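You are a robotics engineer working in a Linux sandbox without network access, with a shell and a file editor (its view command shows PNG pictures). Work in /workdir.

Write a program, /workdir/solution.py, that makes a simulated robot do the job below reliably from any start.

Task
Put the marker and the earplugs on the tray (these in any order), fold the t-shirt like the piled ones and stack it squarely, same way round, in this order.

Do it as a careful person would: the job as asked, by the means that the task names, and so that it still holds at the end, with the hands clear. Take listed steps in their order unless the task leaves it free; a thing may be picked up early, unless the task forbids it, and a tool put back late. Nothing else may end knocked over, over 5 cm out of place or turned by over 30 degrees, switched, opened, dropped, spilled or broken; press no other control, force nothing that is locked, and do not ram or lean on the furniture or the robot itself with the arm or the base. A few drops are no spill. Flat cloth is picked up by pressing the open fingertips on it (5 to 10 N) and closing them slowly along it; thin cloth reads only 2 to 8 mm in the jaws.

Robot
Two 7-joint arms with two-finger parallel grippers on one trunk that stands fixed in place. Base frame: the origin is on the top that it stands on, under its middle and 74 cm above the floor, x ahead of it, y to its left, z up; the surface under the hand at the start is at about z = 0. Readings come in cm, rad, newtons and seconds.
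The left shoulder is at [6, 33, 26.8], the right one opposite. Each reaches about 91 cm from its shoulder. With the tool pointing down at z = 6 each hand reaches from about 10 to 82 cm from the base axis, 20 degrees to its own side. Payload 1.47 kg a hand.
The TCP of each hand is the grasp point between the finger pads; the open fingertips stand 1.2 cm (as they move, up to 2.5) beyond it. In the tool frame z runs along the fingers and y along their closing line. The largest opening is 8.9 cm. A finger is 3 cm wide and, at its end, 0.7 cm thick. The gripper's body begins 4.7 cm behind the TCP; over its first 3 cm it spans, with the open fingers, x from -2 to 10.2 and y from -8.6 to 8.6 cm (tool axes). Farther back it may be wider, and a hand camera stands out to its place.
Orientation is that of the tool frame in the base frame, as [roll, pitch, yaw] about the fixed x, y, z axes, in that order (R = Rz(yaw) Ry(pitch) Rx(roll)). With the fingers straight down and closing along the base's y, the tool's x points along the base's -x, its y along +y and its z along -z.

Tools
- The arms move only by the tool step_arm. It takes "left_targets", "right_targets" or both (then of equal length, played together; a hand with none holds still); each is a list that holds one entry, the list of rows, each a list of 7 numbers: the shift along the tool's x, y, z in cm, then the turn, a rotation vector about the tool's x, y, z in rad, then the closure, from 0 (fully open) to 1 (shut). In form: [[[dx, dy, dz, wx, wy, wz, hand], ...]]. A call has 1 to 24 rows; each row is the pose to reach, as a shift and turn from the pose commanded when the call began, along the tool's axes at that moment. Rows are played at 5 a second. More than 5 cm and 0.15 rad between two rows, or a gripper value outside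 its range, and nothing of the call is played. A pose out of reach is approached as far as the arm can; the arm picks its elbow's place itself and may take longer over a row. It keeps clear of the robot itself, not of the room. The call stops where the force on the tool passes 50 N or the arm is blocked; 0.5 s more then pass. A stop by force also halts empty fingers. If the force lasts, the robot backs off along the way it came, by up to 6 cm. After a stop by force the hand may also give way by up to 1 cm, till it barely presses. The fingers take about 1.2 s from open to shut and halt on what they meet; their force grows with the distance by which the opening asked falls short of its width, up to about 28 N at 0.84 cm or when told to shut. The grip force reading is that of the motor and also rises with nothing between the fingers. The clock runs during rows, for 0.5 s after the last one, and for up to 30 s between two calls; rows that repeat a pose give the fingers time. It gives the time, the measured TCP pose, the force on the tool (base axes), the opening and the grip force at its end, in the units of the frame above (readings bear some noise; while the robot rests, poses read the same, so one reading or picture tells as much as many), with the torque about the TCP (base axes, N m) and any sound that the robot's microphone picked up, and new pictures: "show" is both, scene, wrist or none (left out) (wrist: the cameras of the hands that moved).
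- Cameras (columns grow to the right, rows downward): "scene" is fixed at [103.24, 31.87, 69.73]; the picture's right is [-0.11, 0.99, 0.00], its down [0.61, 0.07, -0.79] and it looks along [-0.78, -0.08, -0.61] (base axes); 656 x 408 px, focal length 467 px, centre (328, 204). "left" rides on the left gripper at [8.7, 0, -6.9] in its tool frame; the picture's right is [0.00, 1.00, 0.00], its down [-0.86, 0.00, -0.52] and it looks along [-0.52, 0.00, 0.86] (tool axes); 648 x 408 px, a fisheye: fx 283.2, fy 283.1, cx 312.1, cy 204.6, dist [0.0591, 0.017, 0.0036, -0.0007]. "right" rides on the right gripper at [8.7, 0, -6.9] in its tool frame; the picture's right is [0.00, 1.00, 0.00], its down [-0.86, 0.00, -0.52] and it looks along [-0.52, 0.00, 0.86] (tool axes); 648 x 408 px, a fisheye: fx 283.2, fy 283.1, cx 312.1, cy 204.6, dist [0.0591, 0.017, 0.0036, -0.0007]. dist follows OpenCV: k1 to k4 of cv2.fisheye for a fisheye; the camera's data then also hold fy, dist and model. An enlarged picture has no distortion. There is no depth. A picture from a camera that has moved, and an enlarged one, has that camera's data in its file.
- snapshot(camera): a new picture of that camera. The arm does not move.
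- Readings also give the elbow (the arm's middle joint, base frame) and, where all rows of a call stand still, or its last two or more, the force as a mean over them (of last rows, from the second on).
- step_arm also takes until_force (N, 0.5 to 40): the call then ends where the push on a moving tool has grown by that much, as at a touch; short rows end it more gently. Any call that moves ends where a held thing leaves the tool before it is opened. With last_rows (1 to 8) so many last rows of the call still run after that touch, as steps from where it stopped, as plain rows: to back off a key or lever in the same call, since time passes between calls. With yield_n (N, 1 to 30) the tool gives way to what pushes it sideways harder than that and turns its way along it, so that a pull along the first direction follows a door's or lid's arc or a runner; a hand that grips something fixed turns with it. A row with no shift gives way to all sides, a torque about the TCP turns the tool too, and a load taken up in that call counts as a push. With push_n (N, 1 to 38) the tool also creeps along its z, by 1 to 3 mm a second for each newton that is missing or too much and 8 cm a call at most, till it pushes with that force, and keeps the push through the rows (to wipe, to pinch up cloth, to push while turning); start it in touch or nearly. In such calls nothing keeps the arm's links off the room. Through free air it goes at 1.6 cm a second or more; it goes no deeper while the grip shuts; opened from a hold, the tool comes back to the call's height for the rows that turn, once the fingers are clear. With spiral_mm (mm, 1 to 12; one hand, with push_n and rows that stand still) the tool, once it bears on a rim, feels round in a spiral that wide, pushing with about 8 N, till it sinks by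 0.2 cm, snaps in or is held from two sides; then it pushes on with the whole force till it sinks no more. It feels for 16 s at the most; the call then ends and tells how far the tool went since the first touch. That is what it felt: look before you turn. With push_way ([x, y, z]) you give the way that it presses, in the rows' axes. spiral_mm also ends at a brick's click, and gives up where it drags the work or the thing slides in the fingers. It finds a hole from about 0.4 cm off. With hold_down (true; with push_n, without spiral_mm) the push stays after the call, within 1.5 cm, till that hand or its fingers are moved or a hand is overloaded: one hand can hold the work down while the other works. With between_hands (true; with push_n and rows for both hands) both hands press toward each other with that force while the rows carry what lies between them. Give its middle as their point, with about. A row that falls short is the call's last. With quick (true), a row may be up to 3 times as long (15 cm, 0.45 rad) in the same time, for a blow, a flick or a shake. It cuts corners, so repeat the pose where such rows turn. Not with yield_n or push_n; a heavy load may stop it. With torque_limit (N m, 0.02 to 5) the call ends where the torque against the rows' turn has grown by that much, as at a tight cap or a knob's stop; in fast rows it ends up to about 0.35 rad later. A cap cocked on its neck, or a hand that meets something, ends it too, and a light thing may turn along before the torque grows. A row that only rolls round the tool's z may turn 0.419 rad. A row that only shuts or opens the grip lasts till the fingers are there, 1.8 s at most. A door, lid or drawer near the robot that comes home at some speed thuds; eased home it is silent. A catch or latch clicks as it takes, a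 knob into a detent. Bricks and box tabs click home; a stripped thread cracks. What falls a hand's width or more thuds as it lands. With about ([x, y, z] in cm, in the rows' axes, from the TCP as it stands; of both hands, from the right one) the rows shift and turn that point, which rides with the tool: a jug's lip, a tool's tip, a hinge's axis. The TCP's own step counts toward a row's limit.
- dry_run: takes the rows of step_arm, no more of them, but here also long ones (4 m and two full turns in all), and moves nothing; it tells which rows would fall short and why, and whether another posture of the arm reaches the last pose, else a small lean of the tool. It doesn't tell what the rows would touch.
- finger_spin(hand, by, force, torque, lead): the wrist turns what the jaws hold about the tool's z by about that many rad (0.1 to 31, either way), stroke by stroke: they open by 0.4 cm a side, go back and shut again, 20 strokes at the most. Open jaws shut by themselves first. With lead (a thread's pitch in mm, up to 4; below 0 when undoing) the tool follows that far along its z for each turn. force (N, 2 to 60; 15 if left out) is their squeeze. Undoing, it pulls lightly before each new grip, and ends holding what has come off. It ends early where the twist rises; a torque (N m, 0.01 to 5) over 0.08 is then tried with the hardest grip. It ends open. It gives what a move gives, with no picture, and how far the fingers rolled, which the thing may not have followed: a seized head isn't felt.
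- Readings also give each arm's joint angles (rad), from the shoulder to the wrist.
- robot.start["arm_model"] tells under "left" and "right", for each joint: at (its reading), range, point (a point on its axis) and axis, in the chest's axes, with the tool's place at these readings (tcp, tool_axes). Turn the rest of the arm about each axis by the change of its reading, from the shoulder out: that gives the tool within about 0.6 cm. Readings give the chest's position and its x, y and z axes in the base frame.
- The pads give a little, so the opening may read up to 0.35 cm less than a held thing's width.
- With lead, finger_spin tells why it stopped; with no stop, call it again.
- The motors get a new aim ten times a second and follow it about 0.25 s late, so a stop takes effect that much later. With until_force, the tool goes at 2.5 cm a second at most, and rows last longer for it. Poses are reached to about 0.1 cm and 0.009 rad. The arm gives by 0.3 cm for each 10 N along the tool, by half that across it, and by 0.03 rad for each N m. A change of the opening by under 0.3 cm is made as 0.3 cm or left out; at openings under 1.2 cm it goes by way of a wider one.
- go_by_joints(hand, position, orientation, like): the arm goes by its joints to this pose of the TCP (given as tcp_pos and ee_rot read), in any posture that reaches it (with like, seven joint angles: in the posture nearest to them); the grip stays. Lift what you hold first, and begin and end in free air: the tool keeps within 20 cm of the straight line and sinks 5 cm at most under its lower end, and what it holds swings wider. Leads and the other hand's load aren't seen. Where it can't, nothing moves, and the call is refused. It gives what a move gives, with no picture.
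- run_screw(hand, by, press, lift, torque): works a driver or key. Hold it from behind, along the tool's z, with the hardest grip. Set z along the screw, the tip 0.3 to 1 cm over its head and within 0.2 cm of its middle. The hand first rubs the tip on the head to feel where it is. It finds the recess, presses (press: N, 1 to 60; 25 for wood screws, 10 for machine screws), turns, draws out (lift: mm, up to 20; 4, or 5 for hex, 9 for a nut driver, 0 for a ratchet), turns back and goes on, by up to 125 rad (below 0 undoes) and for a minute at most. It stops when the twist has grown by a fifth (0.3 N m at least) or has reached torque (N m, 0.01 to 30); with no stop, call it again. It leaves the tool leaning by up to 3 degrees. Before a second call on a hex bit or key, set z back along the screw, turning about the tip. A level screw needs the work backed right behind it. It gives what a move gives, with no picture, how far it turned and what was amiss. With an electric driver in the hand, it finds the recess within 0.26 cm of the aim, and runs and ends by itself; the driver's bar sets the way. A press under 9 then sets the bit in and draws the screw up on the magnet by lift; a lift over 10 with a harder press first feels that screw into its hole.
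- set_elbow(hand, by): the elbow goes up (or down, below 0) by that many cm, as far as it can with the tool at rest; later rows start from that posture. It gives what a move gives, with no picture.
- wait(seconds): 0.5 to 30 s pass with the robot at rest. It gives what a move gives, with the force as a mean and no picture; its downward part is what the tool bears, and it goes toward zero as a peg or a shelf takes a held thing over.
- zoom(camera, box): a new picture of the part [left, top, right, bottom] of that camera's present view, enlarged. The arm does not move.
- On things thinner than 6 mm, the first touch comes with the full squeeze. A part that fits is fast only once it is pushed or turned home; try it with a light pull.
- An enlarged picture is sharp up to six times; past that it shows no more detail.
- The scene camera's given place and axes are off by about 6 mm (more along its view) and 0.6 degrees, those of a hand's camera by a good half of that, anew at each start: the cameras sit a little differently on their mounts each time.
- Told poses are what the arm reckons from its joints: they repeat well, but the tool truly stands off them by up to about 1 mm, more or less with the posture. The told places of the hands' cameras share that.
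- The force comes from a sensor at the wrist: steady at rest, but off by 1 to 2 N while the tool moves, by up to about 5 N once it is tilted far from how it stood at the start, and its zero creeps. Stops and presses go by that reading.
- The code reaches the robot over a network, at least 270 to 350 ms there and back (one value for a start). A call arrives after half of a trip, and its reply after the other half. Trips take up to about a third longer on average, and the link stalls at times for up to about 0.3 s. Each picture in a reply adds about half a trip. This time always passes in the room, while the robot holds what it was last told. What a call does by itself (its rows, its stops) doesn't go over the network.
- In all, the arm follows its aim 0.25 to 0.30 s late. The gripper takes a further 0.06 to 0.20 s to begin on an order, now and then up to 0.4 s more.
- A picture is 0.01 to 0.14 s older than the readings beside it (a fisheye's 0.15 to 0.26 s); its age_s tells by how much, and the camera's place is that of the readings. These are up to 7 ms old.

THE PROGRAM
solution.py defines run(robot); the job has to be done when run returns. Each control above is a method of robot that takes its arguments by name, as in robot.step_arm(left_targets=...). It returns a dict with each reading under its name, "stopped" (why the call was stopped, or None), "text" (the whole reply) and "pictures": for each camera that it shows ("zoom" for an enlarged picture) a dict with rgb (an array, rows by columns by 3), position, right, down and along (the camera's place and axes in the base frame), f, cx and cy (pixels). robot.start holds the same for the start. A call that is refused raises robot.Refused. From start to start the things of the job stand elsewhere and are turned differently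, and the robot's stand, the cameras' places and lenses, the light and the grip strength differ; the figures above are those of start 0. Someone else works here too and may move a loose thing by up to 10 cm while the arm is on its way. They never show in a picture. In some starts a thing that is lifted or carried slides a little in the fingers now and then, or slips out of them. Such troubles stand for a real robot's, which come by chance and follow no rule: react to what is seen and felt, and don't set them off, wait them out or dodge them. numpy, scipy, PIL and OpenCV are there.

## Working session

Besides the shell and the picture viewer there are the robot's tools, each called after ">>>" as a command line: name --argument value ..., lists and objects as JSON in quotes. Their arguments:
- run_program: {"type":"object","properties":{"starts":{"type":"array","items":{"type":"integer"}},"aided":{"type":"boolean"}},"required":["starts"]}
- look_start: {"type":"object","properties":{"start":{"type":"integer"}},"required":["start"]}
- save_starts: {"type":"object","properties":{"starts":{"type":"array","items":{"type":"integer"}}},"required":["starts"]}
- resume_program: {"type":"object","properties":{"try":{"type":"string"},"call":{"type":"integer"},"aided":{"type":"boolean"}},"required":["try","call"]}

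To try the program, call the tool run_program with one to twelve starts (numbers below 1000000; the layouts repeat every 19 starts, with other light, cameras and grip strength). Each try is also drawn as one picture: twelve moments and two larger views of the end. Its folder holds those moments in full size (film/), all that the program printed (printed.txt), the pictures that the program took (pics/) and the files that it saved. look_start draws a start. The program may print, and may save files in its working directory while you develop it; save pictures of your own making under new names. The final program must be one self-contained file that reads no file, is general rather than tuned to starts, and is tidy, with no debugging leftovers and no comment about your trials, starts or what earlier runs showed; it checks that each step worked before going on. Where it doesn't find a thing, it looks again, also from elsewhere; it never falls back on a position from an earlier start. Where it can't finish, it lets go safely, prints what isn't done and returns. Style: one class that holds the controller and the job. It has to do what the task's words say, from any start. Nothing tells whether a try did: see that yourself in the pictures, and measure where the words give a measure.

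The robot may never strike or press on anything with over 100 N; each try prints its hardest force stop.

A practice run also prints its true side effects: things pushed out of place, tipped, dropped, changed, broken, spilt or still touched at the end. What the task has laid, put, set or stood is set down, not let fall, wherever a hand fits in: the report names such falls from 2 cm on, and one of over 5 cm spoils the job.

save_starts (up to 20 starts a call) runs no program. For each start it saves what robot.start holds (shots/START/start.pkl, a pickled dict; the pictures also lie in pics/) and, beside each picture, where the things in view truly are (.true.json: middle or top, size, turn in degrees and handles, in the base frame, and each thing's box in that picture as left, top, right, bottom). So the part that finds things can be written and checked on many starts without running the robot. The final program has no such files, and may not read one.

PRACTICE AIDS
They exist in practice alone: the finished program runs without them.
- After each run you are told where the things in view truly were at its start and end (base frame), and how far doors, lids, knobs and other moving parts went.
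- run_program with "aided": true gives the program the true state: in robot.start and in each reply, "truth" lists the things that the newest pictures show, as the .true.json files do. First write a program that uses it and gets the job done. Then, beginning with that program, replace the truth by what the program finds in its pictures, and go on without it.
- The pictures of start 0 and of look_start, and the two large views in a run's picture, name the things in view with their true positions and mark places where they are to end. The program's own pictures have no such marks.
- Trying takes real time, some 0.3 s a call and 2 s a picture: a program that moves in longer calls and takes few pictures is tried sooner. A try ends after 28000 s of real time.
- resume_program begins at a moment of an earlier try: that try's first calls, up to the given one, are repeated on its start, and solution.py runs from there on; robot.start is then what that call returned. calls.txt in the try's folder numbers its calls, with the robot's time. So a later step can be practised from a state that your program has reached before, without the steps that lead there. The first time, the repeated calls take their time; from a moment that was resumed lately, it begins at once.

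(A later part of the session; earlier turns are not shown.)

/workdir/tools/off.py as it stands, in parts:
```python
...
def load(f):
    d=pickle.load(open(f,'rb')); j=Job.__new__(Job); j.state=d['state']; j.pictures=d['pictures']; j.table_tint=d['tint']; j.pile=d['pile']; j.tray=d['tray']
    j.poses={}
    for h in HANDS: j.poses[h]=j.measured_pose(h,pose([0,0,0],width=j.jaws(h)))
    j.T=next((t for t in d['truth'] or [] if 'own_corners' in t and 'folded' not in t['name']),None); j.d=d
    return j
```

View /workdir/view/b.png

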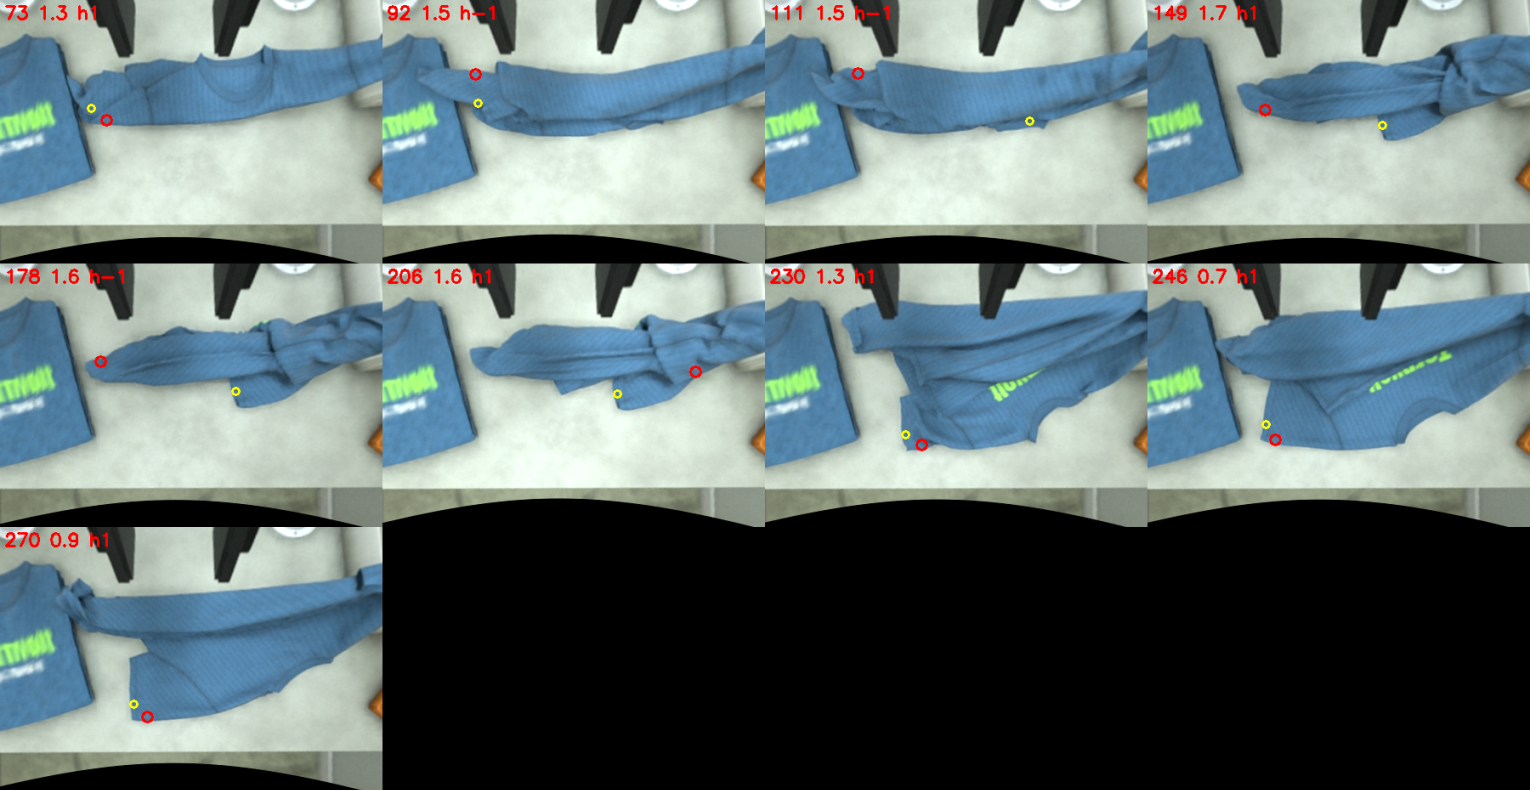

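View /workdir/runs/027_start127/film.png

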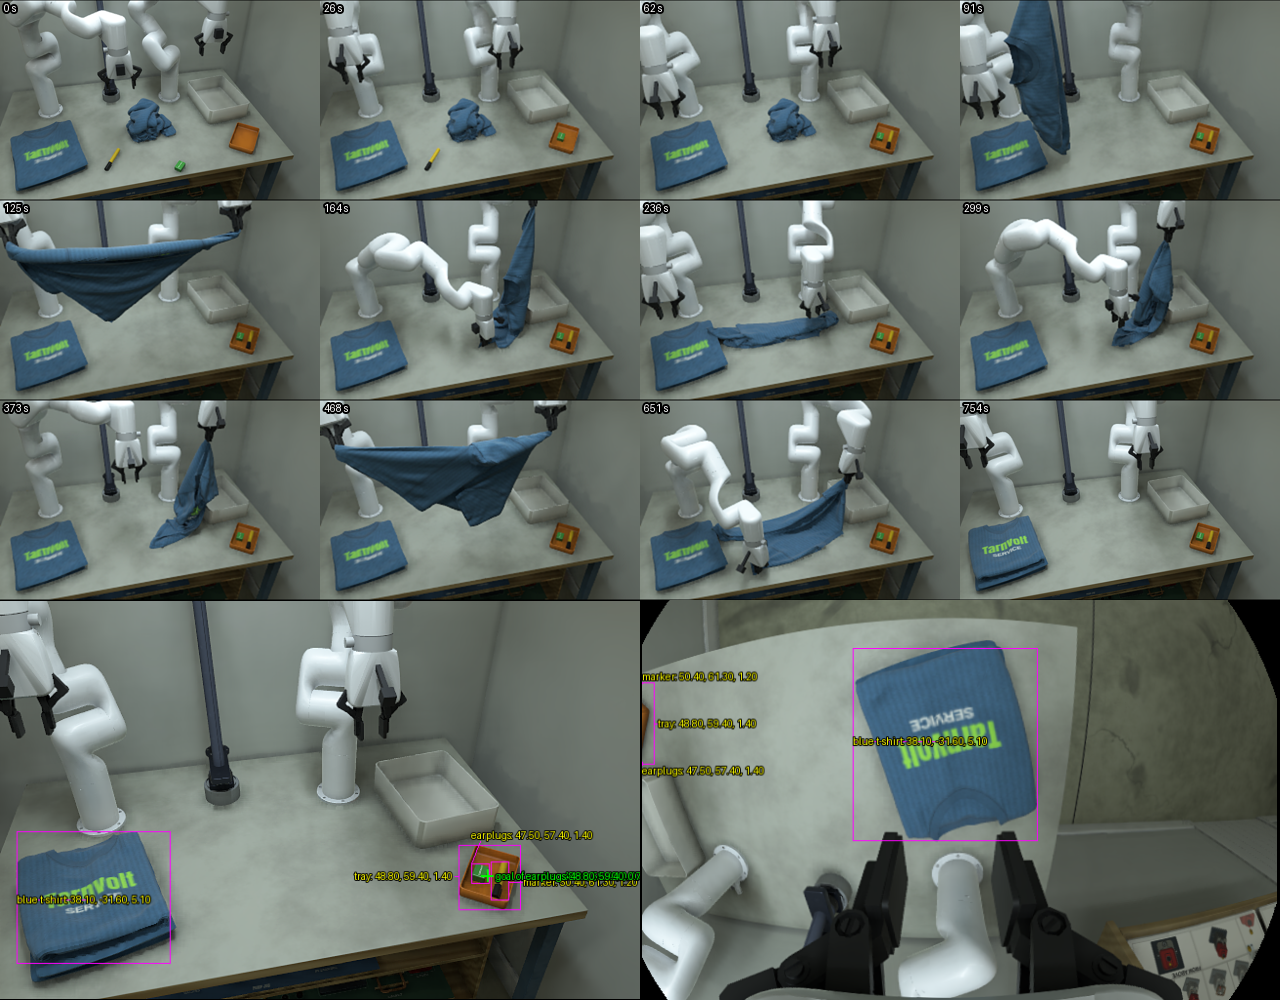

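```bash
cd /workdir && cmp solution.py src/core_027.py && echo same && wc -l solution.py && python3 -m py_compile solution.py && grep -nE "open\(|pickle|imwrite|truth|np\.load|np\.save" solution.py; ls -d */027_start* 2>/dev/null; d=$(ls -d */027_start126 2>/dev/null | head -1); echo $d; ls $d $d/pics | head -80; head -40 $d/calls.txt | cut -c1-260; cat $d/printed.txt
```

```text
same
938 solution.py
731:    def lay_open(self):
913:                self.lay_open()
runs/027_start114
runs/027_start126
runs/027_start127
runs/027_start128
runs/027_start129
runs/027_start130
runs/027_start131
runs/027_start132
runs/027_start133
runs/027_start134
runs/027_start135
runs/027_start136
runs/027_start126
runs/027_start126:
calls.txt
film
film.png
pics
printed.txt
solution.py

runs/027_start126/pics:
000_left.json
000_left.png
000_right.json
000_right.png
000_scene.json
000_scene.png
001_left.json
001_left.png
001_right.json
001_right.png
002_left.json
002_left.png
003_left.json
003_left.png
011_left.json
011_left.png
013_left.json
013_left.png
018_left.json
018_left.png
025_left.json
025_left.png
026_left.json
026_left.png
028_left.json
028_left.png
033_left.json
033_left.png
040_left.json
040_left.png
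041_left.json
041_left.png
041_right.json
041_right.png
043_left.json
043_left.png
043_right.json
043_right.png
058_right.json
058_right.png
060_right.json
060_right.png
073_right.json
073_right.png
087_left.json
087_left.png
087_right.json
087_right.png
088_left.json
088_left.png
107_left.json
107_left.png
107_right.json
107_right.png
124_right.json
124_right.png
125_left.json
125_left.png
126_left.json
126_left.png
1 2.8 s step_arm
2 4.7 s step_arm
3 7.1 s step_arm
4 8.6 s step_arm
5 10.8 s step_arm
6 12.7 s step_arm
7 14.8 s step_arm
8 16.3 s step_arm
9 18.5 s step_arm
10 20.8 s step_arm
11 22.3 s step_arm
12 24.6 s step_arm
13 26.3 s step_arm
14 30.6 s step_arm
15 32.1 s step_arm
16 34.2 s step_arm
17 35.7 s step_arm
18 37.2 s step_arm
19 39.4 s step_arm
20 41.1 s step_arm
21 43.5 s step_arm
22 45.1 s step_arm
23 47.3 s step_arm
24 49.2 s step_arm
25 53.5 s step_arm
26 55.0 s step_arm
27 57.1 s step_arm
28 58.7 s step_arm
29 60.2 s step_arm
30 62.3 s step_arm
31 64.3 s step_arm
32 66.5 s step_arm
33 68.9 s go_by_joints
34 70.0 s step_arm
35 72.2 s step_arm
36 74.6 s go_by_joints
37 76.3 s step_arm
38 77.7 s step_arm
39 86.4 s step_arm
40 90.0 s step_arm
```

```bash
cd /workdir && grep -n "    def " solution.py; python3 - <<'E'
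from PIL import Image, ImageDraw
import json
d='runs/027_start126/pics/'
names=['002_left','003_left','011_left','013_left','018_left','025_left','026_left','028_left','033_left']
W,H=648,408
im=Image.new('RGB',(W*3,H*3))
for i,n in enumerate(names):
    p=Image.open(d+n+'.png').convert('RGB'); ImageDraw.Draw(p).text((5,5),n,fill=(255,255,0))
    im.paste(p,((i%3)*W,(i//3)*H))
    j=json.load(open(d+n+'.json')); print(n,j.get('position'))
im.save('/tmp/s126_items.png')
E
```

```text
261:    def __init__(self, robot):
277:    def jaws(self, hand):
280:    def measured_pose(self, hand, like):
289:    def play(self, paths, show=None, **options):
317:    def move(self, goals, pace=FAST, rest=0, **options):
336:    def glide(self, hand, points, spin=None):
344:    def carry(self, goals, pace=BRISK, **options):
350:    def holds(self, hand):
353:    def go_upright(self, hand, goal):
364:    def pinch(self, spots, width=4.0, rows=4, clear=15):
379:    def pinch_tip(self, hand, point, inward, clear=15):
390:    def let_go(self, hands):
401:    def stretch(self, force, most):
410:    def carry_both(self, sides, path, **options):
416:    def look(self, height=41, **places):
426:    def see(self, hand, points):
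446:    def search(self, hand, finder, places, name):
455:    def find_tray(self, hand):
462:    def find_earplugs(self, hand):
473:    def find_marker(self, hand):
484:    def find_pile(self, hand):
499:    def find_shirt(self, hands):
511:    def put_on_tray(self, name, finder, taken_side):
523:    def across_tray(self):
526:    def pick(self, name, finder, centre, angle):
548:    def open_and_rise(self, width):
552:    def over_tray(self, name, side):
556:    def confirm_tray(self):
568:    def set_on_tray(self, name, side):
588:    def set_down(self, name, above):
594:    def fill_tray(self):
605:    def lane(self):
611:    def free_to_pinch(self, hand, points):
618:    def take_any_tip(self, way=None):
644:    def take_off_pile(self):
651:    def take_lowest_tip(self):
671:    def spread(self, centre, height, span):
680:    def lay_slantwise(self):
691:    def change_hold(self, tip, inward):
697:    def take_sleeves(self):
731:    def lay_open(self):
741:    def find_fold_line(self):
769:    def find_hem(self, brink, centre):
782:    def fold_in_half(self):
798:    def find_half_fold(self, centre):
818:    def take_side(self, centre, angle, length):
833:    def sweep_poses(self, stations, stop):
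847:    def lay_on_pile(self, stations):
865:    def check_stack(self):
883:    def put_down(self):
902:    def survey(self):
907:    def fold_and_stack(self):
927:    def run(self):
002_left [48.32, 29.97, 49.44]
003_left [55.52, 18.64, 23.01]
011_left [48.28, 29.98, 49.38]
013_left [46.57, 18.57, 23.0]
018_left [58.42, 56.05, 14.31]
025_left [48.2, 29.93, 49.4]
026_left [48.21, 29.94, 49.4]
028_left [61.37, 1.35, 22.87]
033_left [57.17, 59.58, 14.34]
```

View /tmp/s126_items.png

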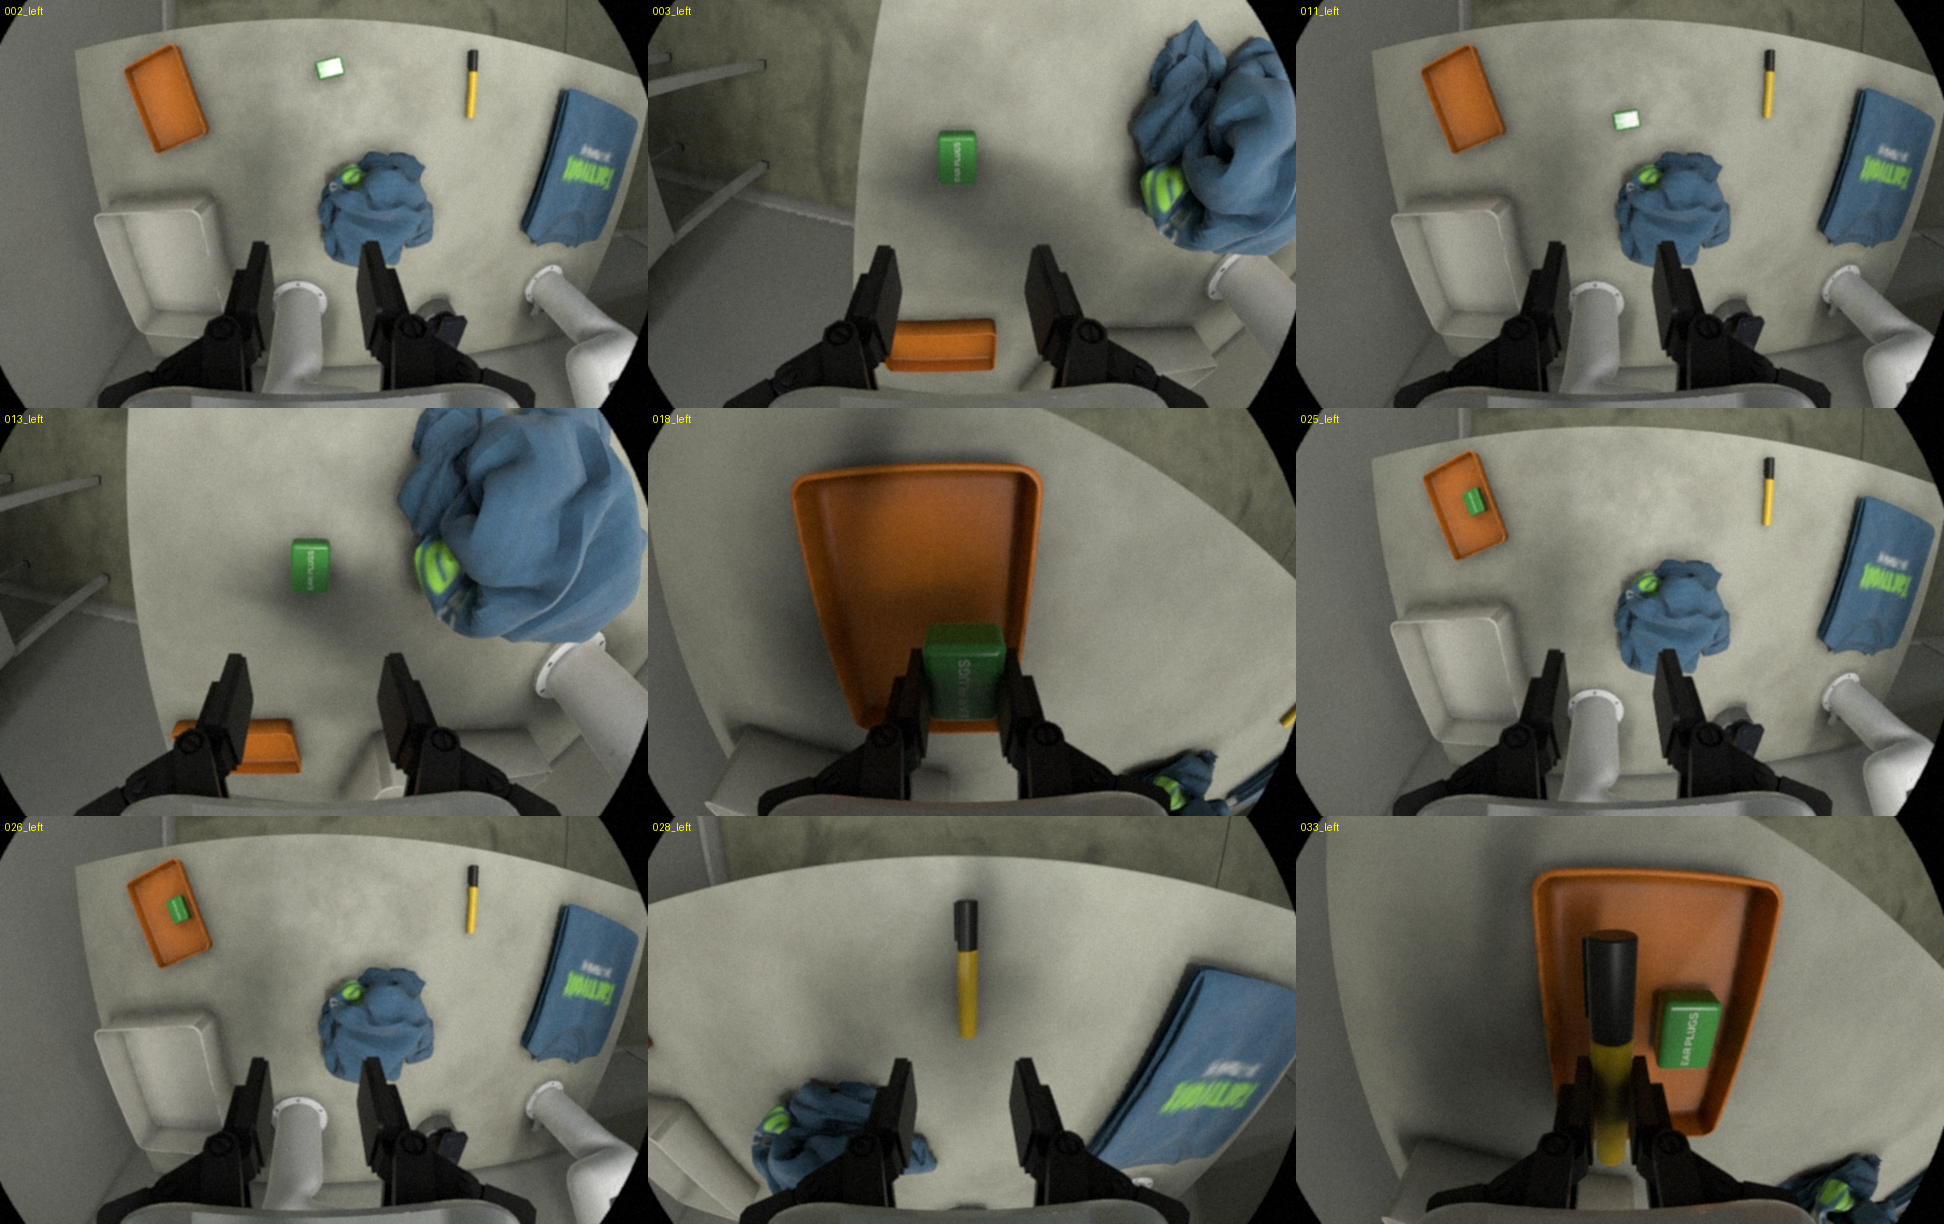

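```bash
cd /workdir && sed -n 511,603p solution.py; ls runs/027_start126/film
```

```text
    def put_on_tray(self, name, finder, taken_side):
        """Put a thing on the tray, beside what lies at `taken_side` across it; gives its own side."""
        for _ in range(6):
            centre, angle = self.search('left', finder, LOOKOUTS, name)
            self.tray = self.find_tray('left') or self.tray
            half = THINGS[name]['length'] / 2 * unit(angle)
            if within(np.array([centre + half, centre - half]), *self.tray, TRAY_SIZE).all():
                return 1 if (centre - self.tray[0]) @ self.across_tray() > 0 else -1
            if self.pick(name, finder, centre, angle):
                self.set_on_tray(name, -taken_side or -1)
        raise RuntimeError(f'the {name} could not be put on the tray')

    def across_tray(self):
        return unit(90 + wrap(self.tray[1], 180))

    def pick(self, name, finder, centre, angle):
        width = THINGS[name]['width']
        for _ in range(4):
            self.move({'left': pose([*centre, 16], spin_along('left', centre, angle), width=width + 2.8)},
                      rest=2, show='wrist')
            found = finder('left')
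            if found is None:
                return False
            moved = np.linalg.norm(found[0] - centre) > 2 or abs(wrap(found[1] - angle, 180)) > 15
            centre, angle = found
            if not moved:
                break
        spin = self.poses['left'][5] + wrap(angle - self.poses['left'][5], 180)
        grasp = pose([*centre, 6], spin, width=width + 2.8)
        self.move({'left': grasp}, BRISK)
        self.move({'left': changed(grasp, z=TOUCH + 0.4)}, CREEP, until_force=6)
        self.move({'left': changed(self.poses['left'], width=0.0)}, SLOW)
        if width - 0.5 < self.jaws('left') < width + 1.5:
            return True
        self.open_and_rise(width + 2.8)
        return False

    def open_and_rise(self, width):
        self.move({'left': changed(self.poses['left'], width=width)}, SLOW)
        self.move({'left': changed(self.poses['left'], z=18)}, BRISK)

    def over_tray(self, name, side):
        spot = self.tray[0] + side * THINGS[name]['across'] * self.across_tray()
        return pose([*spot, 7.3], spin_along('left', spot, self.tray[1]))

    def confirm_tray(self):
        """Tells whether the tray lies under the left hand, and refines its place from the end that shows."""
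        centre, angle = self.tray
        ahead = axes(self.poses['left'][5])
        for part in blobs(self.see('left', level(2.8))['tray'], 30, join=3):
            along, across = ((MAP[part] - centre) @ ahead.T).T
            shift = np.array([along.max() - TRAY_SIZE[0] / 2, (across.max() + across.min()) / 2])
            if abs(np.ptp(across) - TRAY_SIZE[1]) < 1.5 and np.linalg.norm(shift) < 2.5:
                self.tray = centre + shift @ ahead, angle
                return True
        return False

    def set_on_tray(self, name, side):
        """Carry the held thing low to the tray and set it down; if the tray is gone, put it back."""
        origin = changed(self.poses['left'], z=7.3)
        for _ in range(3):
            now, above = self.poses['left'], self.over_tray(name, side)
            halfway = (changed(now, z=above[2]) + above) / 2
            halfway[0] = max(halfway[0], 52) if abs(now[1] - above[1]) > 20 else halfway[0]
            self.move({'left': [changed(now, z=max(now[2], above[2])), halfway, above]}, SLOW, rest=2, show='wrist')
            if not self.holds('left'):
                self.open_and_rise(4.0)
                return
            if self.confirm_tray():
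                break
            try:
                self.tray = self.search('left', self.find_tray, LOOKOUTS, 'tray')
            except RuntimeError:
                self.set_down(name, origin)
                raise
        self.set_down(name, self.over_tray(name, side))

    def set_down(self, name, above):
        """Lower the held thing from that pose until it bears, and let it go."""
        self.move({'left': [above, changed(above, z=5)]}, SLOW)
        self.move({'left': changed(above, z=TOUCH + 0.4)}, CREEP, until_force=3)
        self.open_and_rise(max(self.jaws('left'), THINGS[name]['width']) + 1.2)

    def fill_tray(self):
        """Put on the tray whichever of the two things isn't seen there."""
        side = 0
        for name, finder in (('earplugs', self.find_earplugs), ('marker', self.find_marker)):
            self.to_do[name] = f'put the {name} on the tray'
            side = self.put_on_tray(name, finder, side)
            del self.to_do[name]

    # ------------------------------------------------------------------ getting hold of both sleeves

00_0s.png
01_18s.png
02_31s.png
03_47s.png
04_64s.png
05_86s.png
06_100s.png
07_120s.png
08_149s.png
09_181s.png
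10_205s.png
11_244s.png
```

View /workdir/runs/027_start126/film.png

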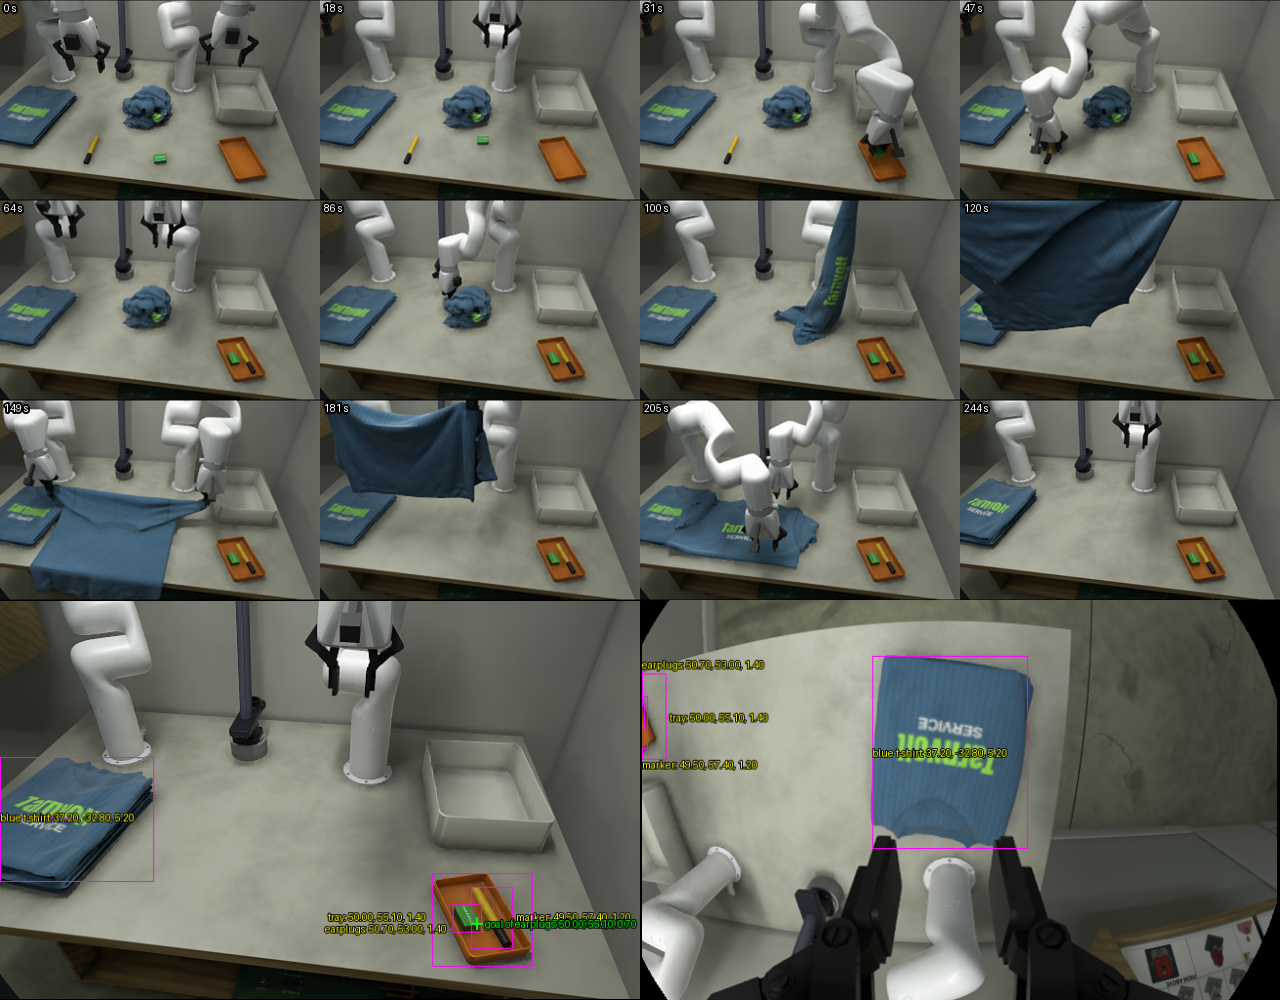

